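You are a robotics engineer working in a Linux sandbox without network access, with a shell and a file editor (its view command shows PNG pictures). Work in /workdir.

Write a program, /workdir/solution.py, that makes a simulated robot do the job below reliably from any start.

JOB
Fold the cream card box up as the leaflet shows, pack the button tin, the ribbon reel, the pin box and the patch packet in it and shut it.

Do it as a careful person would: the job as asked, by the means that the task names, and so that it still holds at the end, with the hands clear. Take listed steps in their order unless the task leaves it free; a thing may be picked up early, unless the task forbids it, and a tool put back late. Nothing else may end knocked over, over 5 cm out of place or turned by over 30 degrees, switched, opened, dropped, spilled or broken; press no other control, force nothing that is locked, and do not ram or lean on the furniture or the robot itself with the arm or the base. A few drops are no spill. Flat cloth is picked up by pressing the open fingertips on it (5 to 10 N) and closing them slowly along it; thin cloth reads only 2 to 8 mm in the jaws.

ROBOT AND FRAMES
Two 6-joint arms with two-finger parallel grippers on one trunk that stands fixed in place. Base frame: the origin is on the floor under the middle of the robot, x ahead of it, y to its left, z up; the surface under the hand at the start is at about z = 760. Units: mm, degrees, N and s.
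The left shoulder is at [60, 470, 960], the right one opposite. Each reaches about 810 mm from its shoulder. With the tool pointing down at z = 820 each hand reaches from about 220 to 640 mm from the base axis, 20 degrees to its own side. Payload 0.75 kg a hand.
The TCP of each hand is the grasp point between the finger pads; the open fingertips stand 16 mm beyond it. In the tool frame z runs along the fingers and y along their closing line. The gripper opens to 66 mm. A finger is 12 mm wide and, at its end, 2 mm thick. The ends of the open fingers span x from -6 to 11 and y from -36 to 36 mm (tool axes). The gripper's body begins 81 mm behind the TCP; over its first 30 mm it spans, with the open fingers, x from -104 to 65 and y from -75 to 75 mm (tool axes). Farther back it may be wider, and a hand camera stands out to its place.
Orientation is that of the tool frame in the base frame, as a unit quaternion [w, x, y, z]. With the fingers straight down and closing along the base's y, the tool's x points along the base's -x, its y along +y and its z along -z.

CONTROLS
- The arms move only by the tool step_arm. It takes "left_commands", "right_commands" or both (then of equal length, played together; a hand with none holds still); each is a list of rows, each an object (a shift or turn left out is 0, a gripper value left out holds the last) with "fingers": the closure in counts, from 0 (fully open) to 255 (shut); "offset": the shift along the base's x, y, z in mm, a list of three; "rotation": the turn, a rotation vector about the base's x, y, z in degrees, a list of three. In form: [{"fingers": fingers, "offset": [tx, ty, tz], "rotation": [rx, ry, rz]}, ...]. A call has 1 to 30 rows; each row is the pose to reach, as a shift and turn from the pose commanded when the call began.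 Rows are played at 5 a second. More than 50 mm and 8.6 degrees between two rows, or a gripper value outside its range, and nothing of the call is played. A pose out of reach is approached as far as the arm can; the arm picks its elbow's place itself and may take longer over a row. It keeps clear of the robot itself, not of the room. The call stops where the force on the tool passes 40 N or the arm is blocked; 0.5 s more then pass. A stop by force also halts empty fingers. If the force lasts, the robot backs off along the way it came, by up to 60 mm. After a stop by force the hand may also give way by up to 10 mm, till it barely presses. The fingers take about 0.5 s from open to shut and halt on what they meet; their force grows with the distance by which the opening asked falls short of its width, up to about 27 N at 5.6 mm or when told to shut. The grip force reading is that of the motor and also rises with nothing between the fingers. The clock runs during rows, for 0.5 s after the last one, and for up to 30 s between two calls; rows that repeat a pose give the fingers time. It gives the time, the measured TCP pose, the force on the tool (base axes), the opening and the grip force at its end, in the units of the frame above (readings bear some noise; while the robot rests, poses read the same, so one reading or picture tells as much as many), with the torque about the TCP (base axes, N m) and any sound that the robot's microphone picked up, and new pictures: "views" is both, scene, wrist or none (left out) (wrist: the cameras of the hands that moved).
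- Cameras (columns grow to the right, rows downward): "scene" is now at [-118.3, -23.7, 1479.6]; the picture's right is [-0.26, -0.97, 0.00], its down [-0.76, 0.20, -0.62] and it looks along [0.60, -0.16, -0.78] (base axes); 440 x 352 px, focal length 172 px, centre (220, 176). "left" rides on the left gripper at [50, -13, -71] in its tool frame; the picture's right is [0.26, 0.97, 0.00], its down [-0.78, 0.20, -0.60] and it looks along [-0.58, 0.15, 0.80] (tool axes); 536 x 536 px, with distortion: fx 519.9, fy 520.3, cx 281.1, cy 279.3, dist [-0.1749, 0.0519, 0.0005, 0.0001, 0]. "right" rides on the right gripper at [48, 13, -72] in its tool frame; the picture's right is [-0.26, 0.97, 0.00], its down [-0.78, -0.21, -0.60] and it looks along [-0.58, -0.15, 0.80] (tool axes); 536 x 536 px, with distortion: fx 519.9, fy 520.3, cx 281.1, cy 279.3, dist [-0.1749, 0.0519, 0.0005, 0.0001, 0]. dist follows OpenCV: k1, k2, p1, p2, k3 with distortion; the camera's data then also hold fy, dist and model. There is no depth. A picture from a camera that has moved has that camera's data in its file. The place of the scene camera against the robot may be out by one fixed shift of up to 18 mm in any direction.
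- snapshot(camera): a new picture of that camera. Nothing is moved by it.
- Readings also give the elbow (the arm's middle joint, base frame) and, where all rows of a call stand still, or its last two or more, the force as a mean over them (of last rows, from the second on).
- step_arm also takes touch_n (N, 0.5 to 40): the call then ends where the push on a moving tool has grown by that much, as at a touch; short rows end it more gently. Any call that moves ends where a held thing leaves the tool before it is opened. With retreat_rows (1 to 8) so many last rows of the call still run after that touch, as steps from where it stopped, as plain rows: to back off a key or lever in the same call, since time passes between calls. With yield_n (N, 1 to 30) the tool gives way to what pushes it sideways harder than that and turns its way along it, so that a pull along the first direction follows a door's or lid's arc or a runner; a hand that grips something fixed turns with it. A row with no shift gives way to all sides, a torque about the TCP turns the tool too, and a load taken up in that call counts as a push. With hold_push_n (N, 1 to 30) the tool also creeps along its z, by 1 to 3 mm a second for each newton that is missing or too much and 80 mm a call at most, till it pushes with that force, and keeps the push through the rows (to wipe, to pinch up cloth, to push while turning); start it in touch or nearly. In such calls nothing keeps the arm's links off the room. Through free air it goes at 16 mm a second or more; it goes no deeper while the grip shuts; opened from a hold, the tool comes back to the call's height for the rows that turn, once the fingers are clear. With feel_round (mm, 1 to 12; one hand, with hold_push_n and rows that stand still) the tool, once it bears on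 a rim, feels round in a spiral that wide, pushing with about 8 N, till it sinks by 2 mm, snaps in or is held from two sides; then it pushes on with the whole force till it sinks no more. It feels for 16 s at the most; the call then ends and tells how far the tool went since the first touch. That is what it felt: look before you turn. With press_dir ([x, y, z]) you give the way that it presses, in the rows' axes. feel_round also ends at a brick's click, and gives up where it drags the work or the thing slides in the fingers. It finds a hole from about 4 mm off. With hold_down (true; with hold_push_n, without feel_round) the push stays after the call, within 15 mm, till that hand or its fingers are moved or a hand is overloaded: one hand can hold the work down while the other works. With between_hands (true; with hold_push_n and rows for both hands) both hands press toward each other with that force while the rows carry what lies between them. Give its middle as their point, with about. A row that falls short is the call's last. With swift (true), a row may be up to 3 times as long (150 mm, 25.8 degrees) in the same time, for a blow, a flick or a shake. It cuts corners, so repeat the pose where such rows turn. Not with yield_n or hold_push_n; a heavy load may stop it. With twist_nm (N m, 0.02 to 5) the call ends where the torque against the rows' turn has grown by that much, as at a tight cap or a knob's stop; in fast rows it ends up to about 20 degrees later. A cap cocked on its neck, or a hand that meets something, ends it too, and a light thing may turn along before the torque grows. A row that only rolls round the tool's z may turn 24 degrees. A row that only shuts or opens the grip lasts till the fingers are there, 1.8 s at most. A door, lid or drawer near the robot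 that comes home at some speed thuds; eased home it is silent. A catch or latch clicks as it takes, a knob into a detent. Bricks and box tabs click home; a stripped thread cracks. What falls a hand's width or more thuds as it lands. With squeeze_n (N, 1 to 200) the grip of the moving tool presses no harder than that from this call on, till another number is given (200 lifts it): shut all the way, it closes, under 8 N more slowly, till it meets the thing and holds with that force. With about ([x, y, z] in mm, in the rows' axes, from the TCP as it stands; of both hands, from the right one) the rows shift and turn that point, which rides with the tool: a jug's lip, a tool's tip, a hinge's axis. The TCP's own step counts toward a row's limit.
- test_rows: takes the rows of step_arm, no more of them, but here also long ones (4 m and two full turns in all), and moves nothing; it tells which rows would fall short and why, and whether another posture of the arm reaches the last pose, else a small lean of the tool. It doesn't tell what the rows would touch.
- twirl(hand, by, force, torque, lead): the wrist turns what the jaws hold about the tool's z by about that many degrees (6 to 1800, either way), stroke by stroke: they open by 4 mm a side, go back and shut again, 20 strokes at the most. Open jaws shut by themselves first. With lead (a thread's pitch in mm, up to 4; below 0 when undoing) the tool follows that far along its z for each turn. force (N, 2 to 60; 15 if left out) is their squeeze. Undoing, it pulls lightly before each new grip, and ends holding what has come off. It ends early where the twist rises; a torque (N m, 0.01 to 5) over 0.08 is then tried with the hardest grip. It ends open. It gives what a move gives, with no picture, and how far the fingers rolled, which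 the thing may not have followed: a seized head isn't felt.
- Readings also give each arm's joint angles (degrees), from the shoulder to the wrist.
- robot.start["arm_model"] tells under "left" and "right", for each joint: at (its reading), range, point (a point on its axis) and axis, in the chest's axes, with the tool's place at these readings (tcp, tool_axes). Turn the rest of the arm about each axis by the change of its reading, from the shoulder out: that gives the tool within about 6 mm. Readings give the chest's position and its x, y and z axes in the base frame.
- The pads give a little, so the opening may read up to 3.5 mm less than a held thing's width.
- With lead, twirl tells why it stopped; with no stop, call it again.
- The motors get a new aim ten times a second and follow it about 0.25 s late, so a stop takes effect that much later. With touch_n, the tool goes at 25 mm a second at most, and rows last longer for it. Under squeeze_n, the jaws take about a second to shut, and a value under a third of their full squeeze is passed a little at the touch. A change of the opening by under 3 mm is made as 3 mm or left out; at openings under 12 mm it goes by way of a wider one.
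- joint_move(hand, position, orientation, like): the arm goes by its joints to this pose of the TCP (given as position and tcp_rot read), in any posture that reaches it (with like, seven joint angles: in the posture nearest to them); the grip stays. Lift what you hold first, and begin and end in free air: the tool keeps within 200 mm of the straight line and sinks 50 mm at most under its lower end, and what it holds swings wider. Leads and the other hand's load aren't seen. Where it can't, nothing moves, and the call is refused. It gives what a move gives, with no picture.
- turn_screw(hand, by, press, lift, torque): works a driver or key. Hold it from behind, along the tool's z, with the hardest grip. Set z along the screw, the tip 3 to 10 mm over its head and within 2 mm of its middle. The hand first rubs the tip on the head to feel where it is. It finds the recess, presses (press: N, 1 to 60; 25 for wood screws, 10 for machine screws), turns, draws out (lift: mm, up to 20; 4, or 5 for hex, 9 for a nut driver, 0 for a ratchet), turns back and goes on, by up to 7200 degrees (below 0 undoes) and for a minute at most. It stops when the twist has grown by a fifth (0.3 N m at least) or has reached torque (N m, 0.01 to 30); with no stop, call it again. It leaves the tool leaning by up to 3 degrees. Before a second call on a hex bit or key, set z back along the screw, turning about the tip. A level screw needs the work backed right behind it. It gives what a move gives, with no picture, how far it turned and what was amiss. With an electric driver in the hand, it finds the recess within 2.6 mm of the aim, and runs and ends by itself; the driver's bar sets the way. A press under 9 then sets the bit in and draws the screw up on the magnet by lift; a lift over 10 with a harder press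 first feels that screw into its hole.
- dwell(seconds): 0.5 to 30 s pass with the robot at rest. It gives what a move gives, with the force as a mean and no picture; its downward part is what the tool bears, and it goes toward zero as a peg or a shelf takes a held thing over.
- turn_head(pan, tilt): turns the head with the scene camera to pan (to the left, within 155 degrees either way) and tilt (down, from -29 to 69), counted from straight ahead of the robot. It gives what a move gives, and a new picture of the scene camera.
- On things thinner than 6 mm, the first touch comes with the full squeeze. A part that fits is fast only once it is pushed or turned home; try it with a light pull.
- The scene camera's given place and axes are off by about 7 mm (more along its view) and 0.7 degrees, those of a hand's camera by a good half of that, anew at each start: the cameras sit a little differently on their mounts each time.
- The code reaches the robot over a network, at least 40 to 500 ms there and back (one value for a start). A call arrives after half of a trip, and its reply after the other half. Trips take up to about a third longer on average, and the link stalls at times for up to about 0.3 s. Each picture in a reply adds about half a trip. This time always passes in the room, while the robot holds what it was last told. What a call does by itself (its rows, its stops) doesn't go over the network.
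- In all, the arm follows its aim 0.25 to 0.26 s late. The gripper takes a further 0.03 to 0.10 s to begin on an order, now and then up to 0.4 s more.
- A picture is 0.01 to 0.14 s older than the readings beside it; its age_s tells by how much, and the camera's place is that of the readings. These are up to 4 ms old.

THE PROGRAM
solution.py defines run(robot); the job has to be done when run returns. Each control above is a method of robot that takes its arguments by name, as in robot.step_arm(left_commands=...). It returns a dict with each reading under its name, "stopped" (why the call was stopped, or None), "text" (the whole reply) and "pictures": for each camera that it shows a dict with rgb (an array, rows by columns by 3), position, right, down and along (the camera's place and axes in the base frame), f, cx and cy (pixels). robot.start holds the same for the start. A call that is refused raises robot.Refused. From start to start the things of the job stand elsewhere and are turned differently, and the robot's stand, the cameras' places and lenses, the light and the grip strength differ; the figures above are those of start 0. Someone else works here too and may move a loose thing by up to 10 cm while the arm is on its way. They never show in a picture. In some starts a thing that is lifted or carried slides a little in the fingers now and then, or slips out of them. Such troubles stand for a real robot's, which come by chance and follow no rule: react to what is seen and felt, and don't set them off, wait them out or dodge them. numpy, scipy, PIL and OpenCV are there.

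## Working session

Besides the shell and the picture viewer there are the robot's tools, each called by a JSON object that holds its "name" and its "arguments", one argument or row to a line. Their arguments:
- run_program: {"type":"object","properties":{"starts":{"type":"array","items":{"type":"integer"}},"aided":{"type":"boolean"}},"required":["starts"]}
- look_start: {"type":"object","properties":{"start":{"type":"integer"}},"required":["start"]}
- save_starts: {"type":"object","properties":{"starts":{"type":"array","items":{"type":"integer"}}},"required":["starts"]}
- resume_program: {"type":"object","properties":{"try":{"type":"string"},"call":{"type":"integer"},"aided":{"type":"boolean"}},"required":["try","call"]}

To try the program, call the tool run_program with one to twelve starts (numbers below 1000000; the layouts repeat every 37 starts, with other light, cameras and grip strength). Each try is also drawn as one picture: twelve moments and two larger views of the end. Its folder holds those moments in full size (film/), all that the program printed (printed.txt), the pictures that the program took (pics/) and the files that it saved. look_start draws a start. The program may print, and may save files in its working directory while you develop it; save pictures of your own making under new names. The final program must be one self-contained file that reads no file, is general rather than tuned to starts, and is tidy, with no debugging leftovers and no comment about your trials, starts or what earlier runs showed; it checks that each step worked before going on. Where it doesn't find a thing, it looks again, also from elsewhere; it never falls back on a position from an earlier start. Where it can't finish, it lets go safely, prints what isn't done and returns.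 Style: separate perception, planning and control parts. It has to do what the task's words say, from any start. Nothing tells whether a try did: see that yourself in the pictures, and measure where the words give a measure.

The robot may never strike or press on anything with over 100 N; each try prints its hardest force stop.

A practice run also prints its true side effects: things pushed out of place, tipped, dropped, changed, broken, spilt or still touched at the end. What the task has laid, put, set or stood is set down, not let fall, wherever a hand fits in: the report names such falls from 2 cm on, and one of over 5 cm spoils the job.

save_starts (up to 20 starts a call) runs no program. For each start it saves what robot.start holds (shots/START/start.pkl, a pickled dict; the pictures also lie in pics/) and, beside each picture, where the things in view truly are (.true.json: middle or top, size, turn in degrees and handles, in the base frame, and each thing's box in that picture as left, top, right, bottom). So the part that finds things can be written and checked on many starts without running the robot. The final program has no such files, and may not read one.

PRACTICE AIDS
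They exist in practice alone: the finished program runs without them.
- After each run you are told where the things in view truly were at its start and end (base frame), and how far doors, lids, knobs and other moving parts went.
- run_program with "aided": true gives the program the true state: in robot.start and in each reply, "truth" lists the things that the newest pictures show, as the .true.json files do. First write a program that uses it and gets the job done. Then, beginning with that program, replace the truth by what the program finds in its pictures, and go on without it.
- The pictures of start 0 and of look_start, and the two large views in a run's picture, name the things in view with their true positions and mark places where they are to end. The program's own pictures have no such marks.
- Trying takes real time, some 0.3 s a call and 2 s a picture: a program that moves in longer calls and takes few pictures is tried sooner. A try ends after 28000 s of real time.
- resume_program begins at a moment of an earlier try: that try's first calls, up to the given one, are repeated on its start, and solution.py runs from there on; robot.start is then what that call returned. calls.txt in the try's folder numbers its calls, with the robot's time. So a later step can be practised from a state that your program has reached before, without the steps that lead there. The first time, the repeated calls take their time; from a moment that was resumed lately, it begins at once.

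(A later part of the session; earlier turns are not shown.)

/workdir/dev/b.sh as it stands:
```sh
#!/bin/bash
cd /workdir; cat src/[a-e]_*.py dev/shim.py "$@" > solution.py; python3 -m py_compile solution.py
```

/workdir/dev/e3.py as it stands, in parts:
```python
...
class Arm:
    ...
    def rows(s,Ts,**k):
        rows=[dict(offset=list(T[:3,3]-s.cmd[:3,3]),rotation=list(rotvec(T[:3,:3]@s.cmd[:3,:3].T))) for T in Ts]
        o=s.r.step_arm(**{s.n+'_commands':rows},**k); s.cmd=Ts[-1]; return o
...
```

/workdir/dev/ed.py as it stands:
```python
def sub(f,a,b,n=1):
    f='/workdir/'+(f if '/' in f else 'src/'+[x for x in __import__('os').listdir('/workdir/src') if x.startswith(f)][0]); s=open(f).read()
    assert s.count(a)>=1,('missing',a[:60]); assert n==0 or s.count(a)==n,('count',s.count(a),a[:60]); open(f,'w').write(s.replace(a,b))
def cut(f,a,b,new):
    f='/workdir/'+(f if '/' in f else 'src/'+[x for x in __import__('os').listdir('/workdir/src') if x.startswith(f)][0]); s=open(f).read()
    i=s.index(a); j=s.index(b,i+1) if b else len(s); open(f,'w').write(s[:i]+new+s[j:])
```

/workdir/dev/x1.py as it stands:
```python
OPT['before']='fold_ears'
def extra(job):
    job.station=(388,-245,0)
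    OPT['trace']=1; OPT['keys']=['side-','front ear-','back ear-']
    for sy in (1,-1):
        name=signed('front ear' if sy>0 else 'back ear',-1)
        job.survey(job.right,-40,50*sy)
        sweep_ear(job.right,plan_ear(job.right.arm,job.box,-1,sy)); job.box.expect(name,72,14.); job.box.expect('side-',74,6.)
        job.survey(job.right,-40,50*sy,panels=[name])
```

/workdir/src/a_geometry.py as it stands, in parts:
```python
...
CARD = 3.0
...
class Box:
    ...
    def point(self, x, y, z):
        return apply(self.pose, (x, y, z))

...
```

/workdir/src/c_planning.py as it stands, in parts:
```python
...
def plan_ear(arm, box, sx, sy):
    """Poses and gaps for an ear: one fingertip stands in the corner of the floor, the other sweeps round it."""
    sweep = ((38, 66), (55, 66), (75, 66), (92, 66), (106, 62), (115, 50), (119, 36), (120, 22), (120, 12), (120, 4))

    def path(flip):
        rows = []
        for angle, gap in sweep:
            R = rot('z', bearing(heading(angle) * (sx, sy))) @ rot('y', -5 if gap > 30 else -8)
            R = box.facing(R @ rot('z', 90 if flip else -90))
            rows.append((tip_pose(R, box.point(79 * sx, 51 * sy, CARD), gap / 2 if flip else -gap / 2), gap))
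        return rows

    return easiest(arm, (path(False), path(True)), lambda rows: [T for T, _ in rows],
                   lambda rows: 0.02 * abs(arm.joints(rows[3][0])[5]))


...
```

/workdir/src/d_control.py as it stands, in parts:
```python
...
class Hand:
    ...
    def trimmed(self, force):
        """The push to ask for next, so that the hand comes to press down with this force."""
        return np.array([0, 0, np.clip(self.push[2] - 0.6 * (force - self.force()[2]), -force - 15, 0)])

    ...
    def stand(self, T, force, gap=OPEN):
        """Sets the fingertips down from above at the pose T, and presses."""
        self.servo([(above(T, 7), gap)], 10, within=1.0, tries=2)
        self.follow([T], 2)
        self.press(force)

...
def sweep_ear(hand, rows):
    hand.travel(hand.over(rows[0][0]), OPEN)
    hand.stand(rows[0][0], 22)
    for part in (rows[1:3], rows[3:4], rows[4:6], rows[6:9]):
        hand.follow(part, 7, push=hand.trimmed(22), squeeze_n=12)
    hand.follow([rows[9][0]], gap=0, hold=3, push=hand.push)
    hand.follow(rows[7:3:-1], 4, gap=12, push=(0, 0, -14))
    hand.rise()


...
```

```bash
cd /workdir; cut -c1-150 runs/063*/log.txt
```

```text
RESUME /workdir/runs/062_start18/ck_fold_sides.pkl
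 t426 r v40 [379 -247 2] [-3 12 2] 0.73/266 
   p-15 r [-79 50 3] [-131 90 8] F [-0 -1 15] g65.5/0 [3 -12 -2] s-=78 be-=-1 fe-=-1
   p-20 r [-79 50 3] [-130 90 8] F [-1 -1 24] g65.5/0 [3 -12 -2] s-=78 be-=-1 fe-=-1
   p-19 r [-78 50 3] [-101 111 8] F [-4 -2 22] g65.9/1 [3 -12 -2] s-=98 be-=-1 fe-=14
   p-18 r [-77 47 3] [-81 112 7] F [-1 -4 21] g65.9/1 [-12 -33 -17] s-=96 be-=-1 fe-=17
   p-19 r [-75 44 3] [-54 96 7] F [1 -2 19] g56.2/7 [-33 -51 -35] s-=93 be-=-1 fe-=49
   p-21 r [-78 42 3] [-61 71 8] F [3 2 20] g34.2/0 [-35 -52 -34] s-=81 be-=-1 fe-=130
   p-21 r [-78 42 3] [-64 65 7] F [3 3 23] g27.0/10 [-35 -52 -34] s-=77 be-=-1 fe-=138
   p-14 r [-80 41 3] [-61 100 7] F [-4 -9 21] g63.0/3 [-36 -53 -33] s-=76 be-=-1 fe-=75
   p-5 r [-83 45 3] [-65 104 7] F [1 0 -1] g61.9/0 [-36 -52 -33] s-=76 be-=-1 fe-=75
 t467 r v42(x2) [343 -295 -30] [-2 5 1] 0.75/386 fe-=75(+0 0.7)
 t473 r v43 [344 -291 -30] [-1 9 1] 0.66/354 
  SHORT right  an: row 5 (row 5: the arm would meet the robot's body; short by 9.0 mm and 0.0 degrees)
  SHORT right  an: row 1 (row 1: the arm would meet the robot's body; short by 5.0 mm and 0.0 degrees)
  SHORT right  an: row 1 (row 1: the arm would meet the robot's body; short by 5.0 mm and 0.0 degrees)
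  SHORT right  an: row 2 (row 2: the arm would meet the robot's body; short by 3.0 mm and 0.0 degrees)
  SHORT right  an: row 3 (row 3: the arm would meet the robot's body; short by 3.0 mm and 1.0 degrees)
   p-15 r [-131 -93 52] [-79 -53 46] F [-0 1 2] g65.9/0 [6 -7 -1] s-=76 be-=-1 fe-=75
  SHORT right  an: row 3 (row 3: the arm would meet the robot's body; short by 4.0 mm and 1.0 degrees)
   p-28 r [-131 -93 52] [-79 -53 46] F [0 -0 1] g65.9/0 [6 -7 -1] s-=76 be-=-1 fe-=75
  SHORT right  an: row 3 (row 3: the arm would meet the robot's body; short by 4.0 mm and 1.0 degrees)
   p-37 r [-131 -93 52] [-79 -53 46] F [-1 1 1] g65.9/0 [6 -7 -1] s-=76 be-=-1 fe-=75
   p-37 r [-131 -94 52] [-79 -53 46] F [-0 0 1] g65.9/0 [6 -7 -1] s-=76 be-=-1 fe-=75
   p-37 r [-131 -94 52] [-79 -53 46] F [-0 0 1] g65.9/0 [6 -7 -1] s-=76 be-=-1 fe-=75
   p-37 r [-99 -117 51] [-82 -53 45] F [-0 1 1] g65.9/0 [6 -7 -1] s-=76 be-=-1 fe-=75
   p-37 r [-83 -122 50] [-86 -57 44] F [-2 -0 1] g65.9/0 [6 -7 -1] s-=76 be-=-1 fe-=75
   p-37 r [-64 -101 47] [-86 -56 44] F [-1 -1 0] g50.0/0 [6 -7 -1] s-=76 be-=-1 fe-=75
   p-37 r [-74 -74 44] [-89 -49 41] F [-0 -2 0] g29.2/0 [6 -7 -1] s-=76 be-=-1 fe-=75
   p-37 r [-83 -59 42] [-83 -59 42] F [-1 -2 0] g0.0/6 [6 -7 -1] s-=76 be-=-1 fe-=75
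   p-14 r [-64 -103 52] [-82 -43 49] F [2 1 -1] g62.6/0 [6 -7 -1] s-=76 be-=-1 fe-=75
   p-5 r [-65 -105 62] [-82 -44 58] F [0 -0 -3] g62.6/0 [6 -7 -1] s-=76 be-=-1 fe-=75
 t512 r v44 [341 -293 -30] [-4 7 1] 0.80/264 be-=-1(+1 0.7)
END 511.8 s+=76 s-=76 be-=-1 fe-=75
```

```bash
cd /workdir; cat > dev/p1.py <<'E'
from ed import *
sub('c',"sweep = ((38, 66), (55, 66), (75, 66), (92, 66), (106, 62), (115, 50), (119, 36), (120, 22), (120, 12), (120, 4))","sweep = ((26, 66), (50, 66), (72, 66), (92, 66), (106, 62), (115, 50), (119, 36), (122, 22), (124, 12), (124, 4))")
sub('c',"box.point(79 * sx, 51 * sy, CARD)","box.point(74 * sx, 53 * sy, CARD)")
sub('d',"hand.stand(rows[0][0], 22)","hand.stand(rows[0][0], 30)")
sub('d',"push=hand.trimmed(22), squeeze_n=12","push=hand.trimmed(30), squeeze_n=12")
E
cd dev; python3 p1.py; cd ..; dev/b.sh dev/x1.py
```

```text
(no output)
```

{"name": "resume_program", "arguments": {
  "try": "062_start18",
  "call": 195,
  "aided": true
}}

```text
start 18: the program ran to its end; ended at 541 s after 52 calls; force stops 0; side effects: kit right back ear is still touched; picture: runs/064_start18/film.png
truly, at the start (base frame, mm): cream card box middle [416.0, -153.0, 761.0], turned -159.0 degrees; button tin middle [375.0, 130.0, 774.0], turned 102.0 degrees; cream card box inside top [417.0, -154.0, 763.0], turned -159.0 degrees; ribbon reel middle [441.0, 232.0, 774.0], turned 102.0 degrees; pin box middle [357.0, 214.0, 773.0], turned 102.0 degrees; patch packet middle [459.0, 148.0, 774.0], turned 102.0 degrees; cream card box front wall middle [374.0, -43.0, 761.0], turned to -0.0 degrees (shut 90.0, open 0.0); cream card box wall top middle [364.0, -17.0, 761.0], turned to 0.0 degrees (shut 90.0, open 0.0); cream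 card box inner wall middle [353.0, 10.0, 761.0], turned to 0.0 degrees (shut 90.0, open 0.0); cream card box right front ear middle [260.0, -87.0, 761.0], turned to -0.0 degrees (shut 90.0, open 0.0); cream card box right side middle [302.0, -197.0, 761.0], turned to 0.0 degrees (shut 90.0, open 0.0); cream card box left front ear middle [488.0, 1.0, 761.0], turned to -0.0 degrees (shut 90.0, open 0.0); wooden tray middle [408.0, 181.0, 766.0], turned 102.0 degrees; cream card box left side middle [530.0, -109.0, 761.0], turned to -0.0 degrees (shut 90.0, open 0.0); cream card box back wall middle [459.0, -262.0, 761.0], turned to -0.0 degrees (shut 90.0, open 0.0); cream card box right back ear middle [345.0, -306.0, 761.0], turned to 0.0 degrees (shut 90.0, open 0.0)
truly, at the end (base frame, mm): cream card box middle [340.0, -314.0, 762.0], turned 143.0 degrees; button tin middle [375.0, 130.0, 774.0], turned 102.0 degrees; cream card box inside top [339.0, -316.0, 763.0], turned 143.0 degrees; ribbon reel middle [441.0, 232.0, 774.0], turned 102.0 degrees; pin box middle [357.0, 214.0, 773.0], turned 102.0 degrees; patch packet middle [459.0, 148.0, 774.0], turned 102.0 degrees; cream card box right side middle [259.0, -254.0, 787.0], turned to 80.8 degrees (shut 90.0, open 0.0); cream card box right front ear middle [341.0, -181.0, 790.0], turned to 48.6 degrees (shut 90.0, open 0.0); cream card box right back ear middle [192.0, -350.0, 787.0], turned to 6.2 degrees (shut 90.0, open 0.0); cream card box front wall middle [410.0, -220.0, 761.0], turned to -0.0 degrees (shut 90.0, open 0.0); cream card box wall top middle [427.0, -197.0, 762.0], turned to 1.1 degrees (shut 90.0, open 0.0); cream card box back wall middle [270.0, -408.0, 761.0], turned to -0.0 degrees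 (shut 90.0, open 0.0); cream card box left side middle [422.0, -375.0, 786.0], turned to 75.9 degrees (shut 90.0, open 0.0); wooden tray middle [408.0, 181.0, 766.0], turned 102.0 degrees; cream card box inner wall middle [444.0, -174.0, 762.0], turned to 0.1 degrees (shut 90.0, open 0.0); cream card box left front ear middle [492.0, -281.0, 786.0], turned to -0.2 degrees (shut 90.0, open 0.0)
truly, parts that move: cream card box front wall turns from 90 (shut) to 0 (open) degrees: -0 at the start, -1.9 to -0 on the way, -0 at the end; cream card box wall top turns from 90 (shut) to 0 (open) degrees: 0 at the start, 0 to 1.6 on the way, 1.1 at the end; cream card box inner wall turns from 90 (shut) to 0 (open) degrees: 0 at the start, 0 to 0.2 on the way, 0.1 at the end; cream card box right front ear turns from 90 (shut) to 0 (open) degrees: -0 at the start, -1.2 to 91.5 on the way, 48.6 at the end; cream card box right side turns from 90 (shut) to 0 (open) degrees: 0 at the start, 0 to 103.2 on the way, 80.8 at the end; cream card box left front ear turns from 90 (shut) to 0 (open) degrees: -0 at the start, -0.2 to -0 on the way, -0.2 at the end; cream card box left side turns from 90 (shut) to 0 (open) degrees: -0 at the start, -0 to 76.2 on the way, 75.9 at the end; cream card box back wall turns from 90 (shut) to 0 (open) degrees: -0 at the start, -0 to 0.4 on the way, -0 at the end
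```

```bash
cd /workdir; cut -c1-150 runs/064*/log.txt
```

```text
RESUME /workdir/runs/062_start18/ck_fold_sides.pkl
 t426 r v40 [379 -247 2] [-3 12 2] 0.74/266 
   p-21 r [-75 53 3] [-133 81 9] F [-3 -3 22] g65.5/0 [2 -12 -2] s-=78 be-=-1 fe-=-1
   p-26 r [-75 53 3] [-133 81 9] F [-2 -2 28] g65.5/0 [2 -12 -2] s-=78 be-=-1 fe-=-1
   p-27 r [-73 52 4] [-99 113 9] F [-5 -1 27] g65.9/0 [2 -12 -2] s-=100 be-=-1 fe-=14
   p-29 r [-73 50 4] [-80 115 8] F [-4 -4 30] g65.9/1 [-11 -30 -15] s-=103 be-=-1 fe-=15
  STOP stopped in row 7 (right hand): the arm was blocked (hand on something outside); the comman
   p-18 r [-74 47 3] [-57 73 7] F [6 6 12] g30.6/10 [-44 -67 -42] s-=82 be-=13 fe-=88
   p-18 r [-76 45 3] [-59 71 8] F [6 7 14] g30.6/10 [-46 -69 -42] s-=81 be-=15 fe-=92
   p-14 r [-76 46 3] [-58 106 8] F [-3 -7 12] g62.6/2 [-46 -71 -41] s-=82 be-=14 fe-=49
   p-5 r [-77 50 6] [-60 109 10] F [0 -0 -2] g61.9/0 [-42 -66 -39] s-=81 be-=7 fe-=49
 t463 r v41 [335 -308 -35] [-4 6 2] 0.74/192 fe-=49(+0 0.7) be-=7(-7 0.0)
 t468 r v42 [336 -303 -35] [-3 11 2] 0.66/259 be-=6(-5 0.1)
  SHORT right  an: row 4 (row 4: the arm would meet the robot's body; short by 8.0 mm and 0.0 degrees)
  SHORT right  an: row 1 (row 1: the arm would meet the robot's body; short by 5.0 mm and 0.0 degrees)
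  SHORT right  an: row 1 (row 1: the arm would meet the robot's body; short by 5.0 mm and 0.0 degrees)
  SHORT right  an: row 2 (row 2: the arm would meet the robot's body; short by 3.0 mm and 0.0 degrees)
  SHORT right  an: row 3 (row 3: the arm would meet the robot's body; short by 3.0 mm and 1.0 degrees)
   p-21 r [-133 -81 61] [-75 -52 55] F [-1 0 2] g65.9/0 [9 -7 -2] s-=81 be-=6 fe-=49
  SHORT right  an: row 3 (row 3: the arm would meet the robot's body; short by 4.0 mm and 1.0 degrees)
   p-38 r [-133 -81 61] [-75 -52 55] F [-0 0 2] g65.9/0 [9 -7 -2] s-=81 be-=6 fe-=49
  SHORT right  an: row 3 (row 3: the arm would meet the robot's body; short by 3.0 mm and 0.0 degrees)
   p-45 r [-134 -81 61] [-75 -52 55] F [-1 1 1] g65.9/0 [9 -7 -2] s-=81 be-=6 fe-=49
   p-45 r [-134 -81 61] [-75 -52 55] F [0 1 1] g65.9/0 [9 -7 -2] s-=81 be-=6 fe-=49
   p-45 r [-133 -81 61] [-75 -52 55] F [1 0 1] g65.9/0 [9 -7 -2] s-=81 be-=6 fe-=49
   p-45 r [-97 -115 61] [-77 -53 54] F [1 -0 -2] g65.9/0 [10 -6 -2] s-=81 be-=6 fe-=49
   p-45 r [-77 -120 60] [-80 -54 54] F [-1 -1 -1] g65.9/0 [10 -6 -2] s-=81 be-=6 fe-=49
   p-45 r [-59 -99 57] [-80 -54 54] F [-0 -1 1] g50.0/0 [10 -6 -2] s-=81 be-=6 fe-=49
   p-45 r [-68 -73 53] [-84 -49 50] F [-1 -1 -0] g29.2/0 [10 -6 -2] s-=81 be-=6 fe-=49
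   p-45 r [-78 -56 51] [-78 -56 51] F [-2 -1 -0] g0.0/5 [10 -6 -2] s-=81 be-=6 fe-=49
   p-14 r [-59 -99 64] [-76 -40 60] F [3 2 -1] g61.9/0 [10 -6 -2] s-=81 be-=6 fe-=49
   p-5 r [-58 -100 71] [-76 -41 68] F [-0 1 -3] g61.9/0 [10 -6 -2] s-=81 be-=6 fe-=49
 t540 r v47(x5) [339 -304 -36] [-1 10 1] 0.76/326 be-=6(+1 0.7)
END 540.4 s+=76 s-=81 be-=6 top=1 fe-=49
```

```bash
cd /workdir; cat > dev/p1.py <<'E'
from ed import *
sub('c',"sweep = ((26, 66), (50, 66), (72, 66), (92, 66), (106, 62), (115, 50), (119, 36), (122, 22), (124, 12), (124, 4))","sweep = ((42, 66), (58, 66), (76, 66), (92, 66), (106, 62), (115, 50), (119, 36), (120, 22), (120, 12), (120, 4))")
sub('c',"box.point(74 * sx, 53 * sy, CARD)","box.point(85 * sx, 53 * sy, CARD)")
sub('c','''the other sweeps round it."""''','''the other sweeps round it.

    The standing finger also keeps the side from leaning in, which would dig the ear into the card under it.
    """''')
sub('d',"hand.stand(rows[0][0], 30)","hand.stand(rows[0][0], 27)")
sub('d',"push=hand.trimmed(30), squeeze_n=12","push=hand.trimmed(27), squeeze_n=12")
E
cd dev; python3 p1.py; cd ..; dev/b.sh dev/x1.py
```

```text
(no output)
```

{"name": "resume_program", "arguments": {
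  "try": "062_start18",
  "call": 195,
  "aided": true
}}

```text
start 18: the program ran to its end; ended at 515 s after 44 calls; force stops 0; side effects: none; picture: runs/065_start18/film.png
truly, at the start (base frame, mm): cream card box middle [416.0, -153.0, 761.0], turned -159.0 degrees; button tin middle [375.0, 130.0, 774.0], turned 102.0 degrees; cream card box inside top [417.0, -154.0, 763.0], turned -159.0 degrees; ribbon reel middle [441.0, 232.0, 774.0], turned 102.0 degrees; pin box middle [357.0, 214.0, 773.0], turned 102.0 degrees; patch packet middle [459.0, 148.0, 774.0], turned 102.0 degrees; cream card box front wall middle [374.0, -43.0, 761.0], turned to -0.0 degrees (shut 90.0, open 0.0); cream card box wall top middle [364.0, -17.0, 761.0], turned to 0.0 degrees (shut 90.0, open 0.0); cream card box inner wall middle [353.0, 10.0, 761.0], turned to 0.0 degrees (shut 90.0, open 0.0); cream card box right front ear middle [260.0, -87.0, 761.0], turned to -0.0 degrees (shut 90.0, open 0.0); cream card box right side middle [302.0, -197.0, 761.0], turned to 0.0 degrees (shut 90.0, open 0.0); cream card box left front ear middle [488.0, 1.0, 761.0], turned to -0.0 degrees (shut 90.0, open 0.0); wooden tray middle [408.0, 181.0, 766.0], turned 102.0 degrees; cream card box left side middle [530.0, -109.0, 761.0], turned to -0.0 degrees (shut 90.0, open 0.0); cream card box back wall middle [459.0, -262.0, 761.0], turned to -0.0 degrees (shut 90.0, open 0.0); cream card box right back ear middle [345.0, -306.0, 761.0], turned to 0.0 degrees (shut 90.0, open 0.0)
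truly, at the end (base frame, mm): cream card box middle [380.0, -255.0, 762.0], turned -180.0 degrees; button tin middle [375.0, 130.0, 774.0], turned 102.0 degrees; cream card box inside top [380.0, -257.0, 763.0], turned -180.0 degrees; ribbon reel middle [441.0, 232.0, 774.0], turned 102.0 degrees; pin box middle [357.0, 214.0, 773.0], turned 102.0 degrees; patch packet middle [459.0, 148.0, 774.0], turned 102.0 degrees; cream card box right back ear middle [301.0, -349.0, 796.0], turned to 79.0 degrees (shut 90.0, open 0.0); cream card box left back ear middle [484.0, -371.0, 786.0], turned to -0.2 degrees (shut 90.0, open 0.0); cream card box back wall middle [381.0, -372.0, 762.0], turned to 0.0 degrees (shut 90.0, open 0.0); cream card box left side middle [483.0, -254.0, 786.0], turned to 76.1 degrees (shut 90.0, open 0.0); cream card box lid middle [382.0, -484.0, 761.0], turned to -0.0 degrees (shut 90.0, open 0.0); cream card box right side middle [274.0, -256.0, 785.0], turned to 67.5 degrees (shut 90.0, open 0.0); cream card box left lid wing middle [494.0, -487.0, 762.0], turned to 0.3 degrees (shut 90.0, open 0.0); cream card box right lid wing middle [270.0, -488.0, 762.0], turned to 0.1 degrees (shut 90.0, open 0.0); cream card box right front ear middle [300.0, -161.0, 796.0], turned to 78.2 degrees (shut 90.0, open 0.0); wooden tray middle [408.0, 181.0, 766.0], turned 102.0 degrees
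truly, parts that move: cream card box front wall turns from 90 (shut) to 0 (open) degrees: -0 at the start, -0 to -0 on the way, 0 at the end; cream card box wall top turns from 90 (shut) to 0 (open) degrees: 0 at the start, 0 to 0 on the way, 0 at the end; cream card box inner wall turns from 90 (shut) to 0 (open) degrees: 0 at the start, 0 to 0 on the way, 0 at the end; cream card box right front ear turns from 90 (shut) to 0 (open) degrees: -0 at the start, -1.2 to 147.3 on the way, 78.2 at the end; cream card box right side turns from 90 (shut) to 0 (open) degrees: 0 at the start, 0 to 90.1 on the way, 67.5 at the end; cream card box left front ear turns from 90 (shut) to 0 (open) degrees: -0 at the start, -0.2 to -0 on the way, -0.2 at the end; cream card box left side turns from 90 (shut) to 0 (open) degrees: -0 at the start, -0 to 76.2 on the way, 76.1 at the end; cream card box back wall turns from 90 (shut) to 0 (open) degrees: -0 at the start, -0 to -0 on the way, 0 at the end
```

```bash
cd /workdir; cut -c1-150 runs/065*/log.txt | head -32; cat dev/fold.py | cut -c1-240 | sed -n '/def span/,$p'
```

```text
RESUME /workdir/runs/062_start18/ck_fold_sides.pkl
 t426 r v40 [380 -247 2] [-2 12 2] 0.72/265 
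   p-19 r [-86 52 3] [-134 96 9] F [-2 -3 24] g65.5/0 [2 -12 -2] s-=78 be-=-1 fe-=-1
   p-21 r [-86 52 3] [-134 96 9] F [-3 -3 24] g65.5/0 [2 -12 -2] s-=78 be-=-1 fe-=-1
   p-23 r [-86 52 3] [-134 96 9] F [-3 -2 26] g65.5/0 [2 -12 -2] s-=78 be-=-1 fe-=-1
   p-24 r [-85 52 3] [-103 114 8] F [-2 -0 23] g65.5/0 [2 -12 -2] s-=90 be-=-1 fe-=24
   p-26 r [-84 50 3] [-84 116 8] F [-2 -2 26] g65.5/0 [2 -12 -2] s-=86 be-=-1 fe-=53
   p-27 r [-84 49 3] [-62 96 7] F [-2 -1 33] g51.8/1 [2 -12 -2] s-=76 be-=-1 fe-=88
   p-23 r [-84 49 3] [-74 66 6] F [-2 -3 29] g20.2/1 [2 -12 -2] s-=71 be-=-1 fe-=135
   p-23 r [-83 49 3] [-77 60 5] F [2 1 29] g13.0/10 [2 -12 -2] s-=71 be-=-1 fe-=147
   p-14 r [-86 46 3] [-67 105 7] F [-5 -7 22] g62.3/2 [1 -14 -2] s-=71 be-=-1 fe-=78
   p-5 r [-88 48 4] [-70 107 8] F [-0 -0 -1] g61.9/0 [1 -14 -2] s-=71 be-=-1 fe-=78
 t462 r v41 [380 -250 1] [-1 11 1] 0.74/267 s+=76(-5 0.9) fe-=78(+1 0.8)
 t467 r v42 [377 -251 2] [-4 10 2] 0.74/358 
   p-19 r [-136 -97 9] [-88 -54 3] F [-3 -3 23] g64.8/0 [5 -10 -2] s-=71 be-=-1 fe-=78
   p-21 r [-136 -97 9] [-88 -54 3] F [-3 -3 24] g64.8/0 [5 -10 -2] s-=71 be-=-1 fe-=78
   p-23 r [-136 -97 9] [-88 -54 3] F [-3 -3 25] g64.8/0 [5 -9 -2] s-=71 be-=-1 fe-=78
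   p-25 r [-104 -117 9] [-88 -55 3] F [-5 -5 27] g64.8/0 [5 -9 -1] s-=85 be-=26 fe-=78
   p-25 r [-86 -121 9] [-87 -56 3] F [-4 -4 26] g65.2/0 [5 -9 -1] s-=81 be-=50 fe-=78
   p-25 r [-66 -101 8] [-86 -56 3] F [-1 -6 27] g49.3/0 [5 -9 -1] s-=71 be-=85 fe-=78
   p-25 r [-79 -68 6] [-86 -56 4] F [2 -4 24] g14.0/8 [5 -9 -1] s-=68 be-=143 fe-=78
   p-25 r [-79 -68 6] [-86 -56 4] F [1 -9 28] g13.7/10 [5 -9 -1] s-=68 be-=144 fe-=78
   p-14 r [-70 -109 8] [-88 -49 3] F [-1 1 18] g62.3/0 [3 -4 -2] s-=68 be-=79 fe-=78
   p-5 r [-70 -110 14] [-87 -51 9] F [2 2 -3] g62.3/0 [3 -4 -2] s-=68 be-=79 fe-=78
 t514 r v45(x3) [373 -245 1] [-7 10 1] 0.70/336 fe+=-0(+4 0.0) be-=79(+1 0.8)
END 514.3 s+=76 s-=68 be-=79 fe-=78
def span(c,inner,outer,lean=0.):
    """Pose and gap with the fingertips at two points of the crease's plane; lean turns the hand about the line between them."""
    d=np.subtract(outer,inner); gap=float(np.linalg.norm(d)); tilt=np.degrees(np.arctan2(d[1],d[0]))
    R=rot(c.axis,tilt)@rot(c.out,lean)@c.R
    return tip_pose(R,c.origin+inner[0]*c.out+[0,0,inner[1]],-c.sign*gap/2),gap
def stand(B,x,y,dz=0.,turn=0.): return tip_pose(B[:3,:3]@rot('z',turn)@DOWN,apply(B,[x,y,THICK+dz]))
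def drag(hand,B,goal,at=(0,0)):
    hover(hand,stand(B,*at),66); hand.follow([stand(B,*at,7)],10); hand.follow([stand(B,*at)],2); hand.press(12)
    way=goal[:3,3]-B[:3,3]; hand.servo([stand(goal,*at)],8,tol=2.5,push=hand.push+4*unit(way)); hand.relax()
    hand.follow([stand(goal,*at,5)],2); hand.follow([stand(goal,*at,110)],15)
def hold_side(hand,B,name):
    c=Crease(B,name,25 if name=='side+' else -25); d=22; log('hold at',apply(inv(B),c.origin))
    hover(hand,c.at(0,66,d),66,85); hand.follow([c.at(0,66,d,7)],10); hand.follow([c.at(0,66,d)],2); hand.press(20)
    g=c.gap(80,d,20); hand.follow([(c.at(20,56,d),56),(c.at(20,g,d),g)],5,push=hand.push,squeeze_n=8)
    g=c.gap(92,d,20); hand.follow([(c.at(20,g,d),g-3)],2,hold=2,push=hand.trim(20),squeeze_n=8); note(hand,'hold')
    return c,d
def release_side(hand,c,d):
    g=hand.opening(); hand.follow([(c.at(20,g+12,d),g+12)],2,gap=g,push=[0,0,-14])
    hand.follow([(c.at(0,66,d),66)],5,push=[0,0,-10]); hand.follow([c.at(0,66,d,7)],7); hand.follow([c.at(0,66,d,95)],15); note(hand,'released')
def left_plan(c,rest,tilt,lean):
    up=heading(132); raise_=[]; push=[]
    for a in np.linspace(rest-10,90,8):
        P=wall_point(a,np.interp(a,[55,90],[36,47])); raise_.append(span(c,P+66*up,P,lean))
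    for D in (150,160,170,180,190,200,210,220,230):
        Q=hem_point(D,30); t=np.interp(D,[165,215],[48,tilt]); gap=(THICK/2+np.interp(D,[155,185],[0,2])-Q[0])/np.cos(np.radians(t))
        push.append(span(c,Q,Q+gap*heading(-t),lean))
    return raise_,push
def left_options(L,B,rest):
    for tilt in (32,36,40,45):
        for lean in (0,12,-12,24,-24):
            for flip in (True,False):
                c=Crease(B,'front',-68,flip); plan=left_plan(c,rest,tilt,lean); way=[T for T,_ in plan[0]+plan[1]]
                if all(L.reaches(T) and L.joints(T)[4]>24 for T in way): log('left',tilt,lean,flip,L.joints(way[0])); yield c,lean,plan
def tuck_front(R,L,B,rest):
    c,lean,(raise_,push)=next(left_options(L,B,rest)); inward=-B[:3,1]
    held=hold_side(R,B,'side-')
    T=raise_[0][0]; L.travel(T@pose(None,[0,0,-90]),66); L.sync(); L.follow([T],10)
    L.servo(raise_[1:],4,push=3*inward,limit=16); note(L,'raise',('right','left'))
    for w in push[:4]:
        L.servo([w],squeeze_n=27,limit=12,tries=2,push=[0,0,-3 if w is push[0] else -8]); note(L,'lay')
        if L.force()[2]>12 and w is not push[0]: break
    checkpoint(R.robot,'laid',R=R,L=L,B=B)
    release_side(R,*held); held=hold_side(R,B,'side+'); note(L,'both',('scene','left'))
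    for w in push[3:]:
        L.servo([w],squeeze_n=27,limit=20,tries=2,push=[0,0,-6]); note(L,'push')
    release_side(R,*held)
    checkpoint(R.robot,'held',R=R,L=L,B=B,lean=lean,flip=c.sign<0)
    clamp_hem(R,L,B,c,lean)
def clamp_hem(R,L,B,left,lean):
    c=Crease(B,'front',55)
    def at(u,z,tilt,gap): Q=np.array([u,z]); return span(c,Q,Q+gap*heading(tilt))
    R.follow([at(-48,100,0,62)],15); R.servo([at(-48,24,0,62)],8); note(R,'astride',('right',))
    R.follow([at(-30,22,0,34),at(-20,20,2,22)],3,squeeze_n=20); note(R,'closing')
    R.servo([at(-8,18,5,9.5)[0]],3,gap=0,hold=4,squeeze_n=14); note(R,'shut')
    L.relax(); L.follow([L.aim@pose(None,[0,0,-85])],8); note(L,'out')
    def top(z): Q=np.array([-14,z]); return span(left,Q,Q+heading(-48),lean)[0]
    L.follow([(top(85),0)],10); L.servo([top(62)],4); L.follow([top(56)],2)
    for f in (10,18,26,32):
        L.press(f,2); note(L,'f%d'%f)
        if ANG['top']>80: break
    for t in (4,8):
        if ANG['top']>80: break
        R.follow([turn_about(c.axis,apply(B,[55,93,18]),4)@R.aim],2,push=[0,0,-10]); note(R,'tilt%d'%t)
    L.relax(); L.follow([top(95)],5); R.relax(); R.follow([],gap=30,hold=3); R.follow([pose(None,[0,0,100])@R.aim],10); note(R,'done',('right','scene'))
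```

```bash
cd /workdir; grep -l "click" runs/0[0-5]*/log.txt runs/0[0-5]*/printed.txt 2>/dev/null | head; ls dev/e*.py | tr '\n' ' '; grep -n "def wall_point" -A5 dev/fold.py | cut -c1-200;  grep -n "def hem_point" -A3 dev/fold.py | cut -c1-200
```

```text
runs/038_start19/log.txt
dev/e1.py dev/e10.py dev/e11.py dev/e12.py dev/e13.py dev/e14.py dev/e15.py dev/e16.py dev/e17.py dev/e18.py dev/e19.py dev/e2.py dev/e20.py dev/e21.py dev/e22.py dev/e23.py dev/e24.py dev/e25.py dev/e26.py dev/e27.py dev/e3.py dev/e4.py dev/e5.py dev/e6.py dev/e7.py dev/e8.py dev/e9.py dev/ed.py dev/ev.py 102:def wall_point(angle,radius): return np.array([0,THICK/2])+radius*heading(angle)+THICK/2*heading(angle-90)
103-HEM=np.array([-1.3,59.2])
104-def hem_point(direction,radius): return HEM+radius*heading(direction)+THICK/2*heading(direction-90)
105-def span(c,inner,outer,lean=0.):
106-    """Pose and gap with the fingertips at two points of the crease's plane; lean turns the hand about the line between them."""
107-    d=np.subtract(outer,inner); gap=float(np.linalg.norm(d)); tilt=np.degrees(np.arctan2(d[1],d[0]))
104:def hem_point(direction,radius): return HEM+radius*heading(direction)+THICK/2*heading(direction-90)
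105-def span(c,inner,outer,lean=0.):
106-    """Pose and gap with the fingertips at two points of the crease's plane; lean turns the hand about the line between them."""
107-    d=np.subtract(outer,inner); gap=float(np.linalg.norm(d)); tilt=np.degrees(np.arctan2(d[1],d[0]))
```

```bash
cd /workdir; ls runs/03[4-8]*/ | tr '\n' ' ' | cut -c1-600; echo; for r in 036 037 038; do echo == $r; cut -c1-170 runs/$r*/log.txt | tail -28; done; grep -n "stand(B,20,-45\|20,-45" dev/*.py | cut -c1-220
```

```text
runs/034_start19/: calls.txt ck_dragged.pkl ck_held.pkl d001_raise_right.jpg d002_raise_right.jpg d003_raise_right.jpg d004_push0_left.jpg d005_push5_left.jpg film film.png log.txt pics printed.txt solution.py  runs/035_start19/: calls.txt ck_held.pkl d001_raise_right.jpg d002_push0_scene.jpg d003_push3_scene.jpg d004_push5_scene.jpg d005_push7_scene.jpg film film.png log.txt pics printed.txt solution.py  runs/036_start19/: calls.txt ck_held.pkl d001_raise_right.jpg d002_push0_scene.jpg d003_push3_scene.jpg d004_push5_scene.jpg d005_push7_scene.jpg film film.png log.txt pics printed.txt soluti

== 036
RESUME dragged 450.2 450.2
left 30 -24 False [ -74.4   52.    69.7   62.8   15.9 -145. ]
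sync 0.8999999999999773 [-3.4 -0.9 -4. ]
raise [-53.1 48.8 96.9] [-53.5 92.7 47.5] F [1.7 1.4 -1.7] g66.1/0.1 (-4.7 3.3 -0.1|-0.0 0.1 0.5) inner=56.5 front=48.5 fear-=104.1 side-=67.4 fear+=72.5 side+=66.2
push0 [-55.2 63.5 88.3] [-55.0 89.7 58.0] F [0.1 -0.5 0.5] g40.1/0.8 (-4.8 3.2 -0.3|-0.0 -0.0 0.6) inner=54.7 front=93.9 fear-=104.1 side-=68.9 fear+=72.5 side+=67.7
    [ 0.  -3.1 12.1] [-0.3  0.2 -0.  -0.   0.1 -0.3]
push1 [-55.1 63.3 72.4] [-55.2 92.9 39.4] F [-0.7 4.2 8.6] g44.3/3.7 (-4.8 3.2 -0.3|0.0 0.1 0.6) inner=61.0 front=91.6 fear-=104.1 side-=70.2 fear+=72.5 side+=69.1
    [-0.1 -0.6  0.9] [-0.3  0.4 -0.3 -1.1  0.4  1.2]
push2 [-55.1 61.3 68.7] [-55.1 95.1 32.8] F [2.3 -4.3 14.3] g49.3/6.5 (-4.7 3.2 -0.3|-0.0 -0.1 0.6) inner=67.2 front=92.5 fear-=104.1 side-=71.9 fear+=72.5 side+=71.0
    [-0.1 -0.2  1.4] [-0.2  0.2  0.9 -0.5  0.1  1.5]
push3 [-55.4 57.7 64.8] [-55.3 94.4 30.6] F [3.6 -8.7 21.4] g50.2/9.1 (-4.9 3.3 -0.3|-0.0 -0.1 0.6) inner=72.2 front=95.4 fear-=104.1 side-=74.9 fear+=72.5 side+=74.3
    [-0.2 -2.7  1.7] [-0.   1.2  0.8 -0.6 -0.1  1.9]
push4 [-55.3 58.1 62.4] [-55.5 96.8 32.1] F [1.4 -1.2 24.4] g49.1/9.1 (-4.9 3.5 -0.2|-0.1 0.0 0.5) inner=76.4 front=94.9 fear-=104.1 side-=76.9 fear+=72.5 side+=76.6
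    [-0.3 -1.7  4.4] [-0.   2.5  0.3 -1.   1.2  2.6]
push5 [-54.9 57.7 61.1] [-54.7 95.0 36.1] F [0.4 -4.1 28.6] g44.8/8.4 (-4.8 3.4 -0.2|0.0 -0.0 0.4) inner=77.3 front=94.8 fear-=104.1 side-=78.4 fear+=72.5 side+=78.2
    [ 0.3 -3.2  8.3] [-0.   2.7  0.6 -0.8  1.1  2.4]
push6 [-55.2 58.8 60.4] [-55.1 95.4 37.9] F [1.6 -3.1 28.0] g43.0/10.4 (-5.0 3.4 -0.2|-0.0 -0.1 0.4) inner=79.1 front=94.0 fear-=104.1 side-=79.2 fear+=72.5 side+=79.1
    [-0.  -3.4 11.8] [ 0.   3.3  0.  -1.1  1.6  2.8]
push7 [-55.2 58.3 59.9] [-54.7 91.4 39.1] F [2.2 -9.5 30.3] g39.1/10.7 (-4.9 3.5 -0.3|-0.0 -0.1 0.4) inner=79.8 front=94.1 fear-=104.1 side-=79.8 fear+=72.5 side+=79.7
    [ 0.4 -6.9 15.8] [ 0.   3.3  0.  -1.1  1.6  2.8]
CHECKPOINT held 499.3
== 037
RESUME held 499.3 499.3
above [55.3 49.7 66.4] [55.3 105.7 66.4] F [0.6 0.5 1.8] g56.0/0.1 (-5.0 3.3 -0.1|-0.0 0.0 0.4) inner=82.5 front=92.6 side+=83.8 side-=83.5 fear-=116.8 top=15.4
D185 [53.3 48.9 52.6] [53.2 104.9 52.3] F [-2.0 -0.7 -0.6] g56.0/0.0 (-5.0 3.4 -0.2|0.0 0.0 0.4) inner=84.8 front=92.0 side+=85.3 side-=84.9 fear-=116.1 top=15.7
D195 [54.7 48.9 49.3] [54.8 104.9 49.3] F [1.9 0.6 0.9] g56.0/0.0 (-5.0 3.3 -0.1|-0.0 0.1 0.5) inner=87.2 front=91.4 side+=86.9 side-=86.3 fear-=115.0 top=16.2
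D205 [54.3 51.4 44.9] [54.8 105.2 44.7] F [-10.0 -7.7 25.7] g53.8/2.8 (-5.0 3.4 -0.3|0.0 -0.0 0.5) inner=93.3 front=91.4 side+=89.9 side-=89.0 fear-=113.4 top=15.8
left [-57.4 76.5 20.2] [-57.3 105.8 4.7] F [-0.2 -0.5 5.2] g33.1/3.2 (-6.2 16.0 0.5|-0.0 0.1 -0.4) inner=128.8 front=90.3 side+=87.1 side-=87.1 fear-=89.8 top=20.5
D215 [52.4 56.5 28.2] [52.2 103.5 27.9] F [1.6 1.6 -2.7] g47.0/0.1 (-7.8 15.6 0.2|0.1 -0.0 -1.2) inner=128.8 front=90.3 side+=87.1 side-=87.1 fear-=89.8 top=19.8
D225 [55.6 60.2 31.5] [55.5 98.5 31.7] F [2.9 2.1 -2.2] g38.3/0.1 (-11.0 13.1 0.1|0.1 0.0 -3.5) inner=128.8 front=90.3 side+=87.1 side-=87.1 fear-=89.8 top=20.1
D235 [54.2 64.4 25.4] [54.4 95.1 27.0] F [-2.1 -1.4 0.6] g30.8/0.8 (-13.9 11.0 0.2|-0.0 0.1 -5.3) inner=128.9 front=90.3 side+=87.1 side-=87.1 fear-=89.8 top=20.5
STOP stopped in row 2 (right hand): the held thing left the tool;
D245 [55.6 71.0 23.6] [55.5 95.1 26.3] F [1.2 1.9 -0.7] g24.3/2.9 (-9.3 8.2 0.0|0.1 0.0 -2.9) inner=128.0 front=90.4 side+=87.4 side-=87.4 fear-=89.9 top=24.8
D255 [56.3 78.1 21.6] [56.2 95.7 24.2] F [-0.7 -0.3 10.4] g17.8/5.1 (-7.1 7.0 -0.1|0.1 0.1 -1.5) inner=124.6 front=90.5 side+=87.8 side-=87.8 fear-=89.9 top=41.2
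D265 [55.5 83.4 17.9] [55.5 95.4 19.6] F [-2.0 -2.6 9.6] g12.1/18.5 (-6.8 7.2 -0.1|-0.0 0.1 -1.3) inner=124.5 front=90.6 side+=88.0 side-=88.0 fear-=90.0 top=50.3
shut [55.8 85.9 17.1] [55.9 95.2 18.4] F [-2.5 -3.9 12.8] g9.4/25.8 (-6.9 7.1 -0.3|0.0 0.1 -1.3) inner=121.0 front=90.5 side+=88.1 side-=88.1 fear-=90.0 top=58.4
[]
CHECKPOINT clamp 551.0
down [55.9 85.7 17.0] [56.0 95.1 18.3] F [-0.6 -2.0 21.5] g9.4/25.7 (-6.8 7.1 -0.2|0.0 0.2 -1.3) inner=120.2 front=90.5 side+=88.1 side-=88.1 fear-=90.0 top=59.3
[]
up [58.8 75.4 121.8] [58.4 115.3 127.9] F [0.0 0.2 -2.5] g40.3/0.2 (-48.0 46.6 82.3|7.7 13.1 -2.1) inner=105.9 front=88.5 side+=86.2 side-=86.3 fear-=89.4 top=40.5
== 038
RESUME clamp 551.0 551.0
out [-90.6 98.2 108.5] [-90.8 129.6 89.9] F [1.3 -6.5 -0.2] g36.5/0.0 (-4.8 3.4 -0.3|0.0 0.1 0.0) fear-=90.0 inner=120.3 front=90.5 top=59.2 side+=88.1 side-=88.1
above [-53.5 77.1 62.1] [-53.5 77.1 62.1] F [0.6 -0.7 1.2] g0.0/8.5 (-4.7 3.4 -0.2|-0.0 0.0 0.1) fear-=90.0 inner=120.0 front=90.5 top=59.5 side+=88.1 side-=88.1
f8 [-53.8 78.6 57.7] [-53.8 78.6 57.7] F [1.6 -1.8 8.3] g0.0/8.9 (-4.7 3.4 -0.2|-0.0 0.0 0.1) fear-=90.0 inner=119.9 front=90.5 top=59.5 side+=88.1 side-=88.1
f14 [-53.8 78.6 57.6] [-53.8 78.6 57.6] F [-0.9 -2.5 13.4] g0.0/8.4 (-4.7 3.4 -0.2|-0.0 0.0 0.1) fear-=90.0 inner=119.7 front=90.5 top=59.7 side+=88.0 side-=88.1
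f20 [-53.8 79.1 57.5] [-53.8 79.1 57.5] F [2.6 -8.2 18.8] g0.0/8.5 (-4.8 3.6 0.1|-0.1 0.0 0.0) fear-=90.0 inner=119.4 front=90.5 top=60.1 side+=88.0 side-=88.1
f26 [-53.8 79.8 57.3] [-53.8 79.8 57.3] F [2.7 -11.6 25.6] g0.0/8.4 (-5.0 4.1 0.1|-0.1 0.0 0.1) fear-=90.0 inner=119.0 front=90.5 top=60.5 side+=88.0 side-=88.0
f32 [-53.8 80.2 57.1] [-53.8 80.2 57.1] F [3.7 -13.7 30.3] g0.0/8.7 (-5.1 4.5 0.1|-0.1 0.0 -0.1) fear-=90.0 inner=118.6 front=90.5 top=60.9 side+=88.0 side-=88.0
p [-53.8 80.2 57.1] [-53.8 80.2 57.1] F [3.7 -13.7 30.3] g0.0/8.7 (-5.1 4.5 0.1|-0.1 0.0 -0.1) fear-=90.0 inner=118.6 front=90.5 top=61.0 side+=88.0 side-=88.0
tilt4 [55.6 85.3 16.0] [55.5 96.5 18.4] F [-0.8 0.0 17.9] g11.5/32.6 (-5.3 4.7 -0.1|-0.1 0.1 -0.1) fear-=89.9 inner=114.2 front=90.4 top=65.7 side+=88.1 side-=88.1
tilt8 [55.6 85.2 14.9] [55.6 98.9 18.8] F [1.5 2.6 16.1] g14.2/32.8 (-5.6 5.1 -0.1|-0.1 0.1 -0.3) fear-=89.9 inner=111.4 front=90.4 top=68.6 side+=88.3 side-=88.3
tilt12 [55.6 85.4 13.7] [55.5 101.3 19.4] F [2.7 3.4 14.2] g16.9/32.8 (-5.9 5.2 -0.1|-0.1 0.1 -0.3) fear-=90.0 inner=108.4 front=90.5 top=71.8 side+=88.4 side-=88.4
SOUND heard: click, click
open [52.0 76.1 4.9] [50.9 104.4 15.0] F [0.5 1.9 0.0] g30.1/0.4 (-6.1 5.4 1.2|-0.8 0.0 -0.3) fear-=89.6 inner=95.4 front=89.5 top=84.3 side+=88.9 side-=88.9
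up [-56.0 89.5 54.6] [-56.0 89.5 54.6] F [1.2 -2.7 0.2] g0.0/8.7 (-14.6 8.9 0.1|-0.1 0.0 -5.1) fear-=89.6 inner=93.4 front=89.4 top=85.8 side+=89.0 side-=89.0
```

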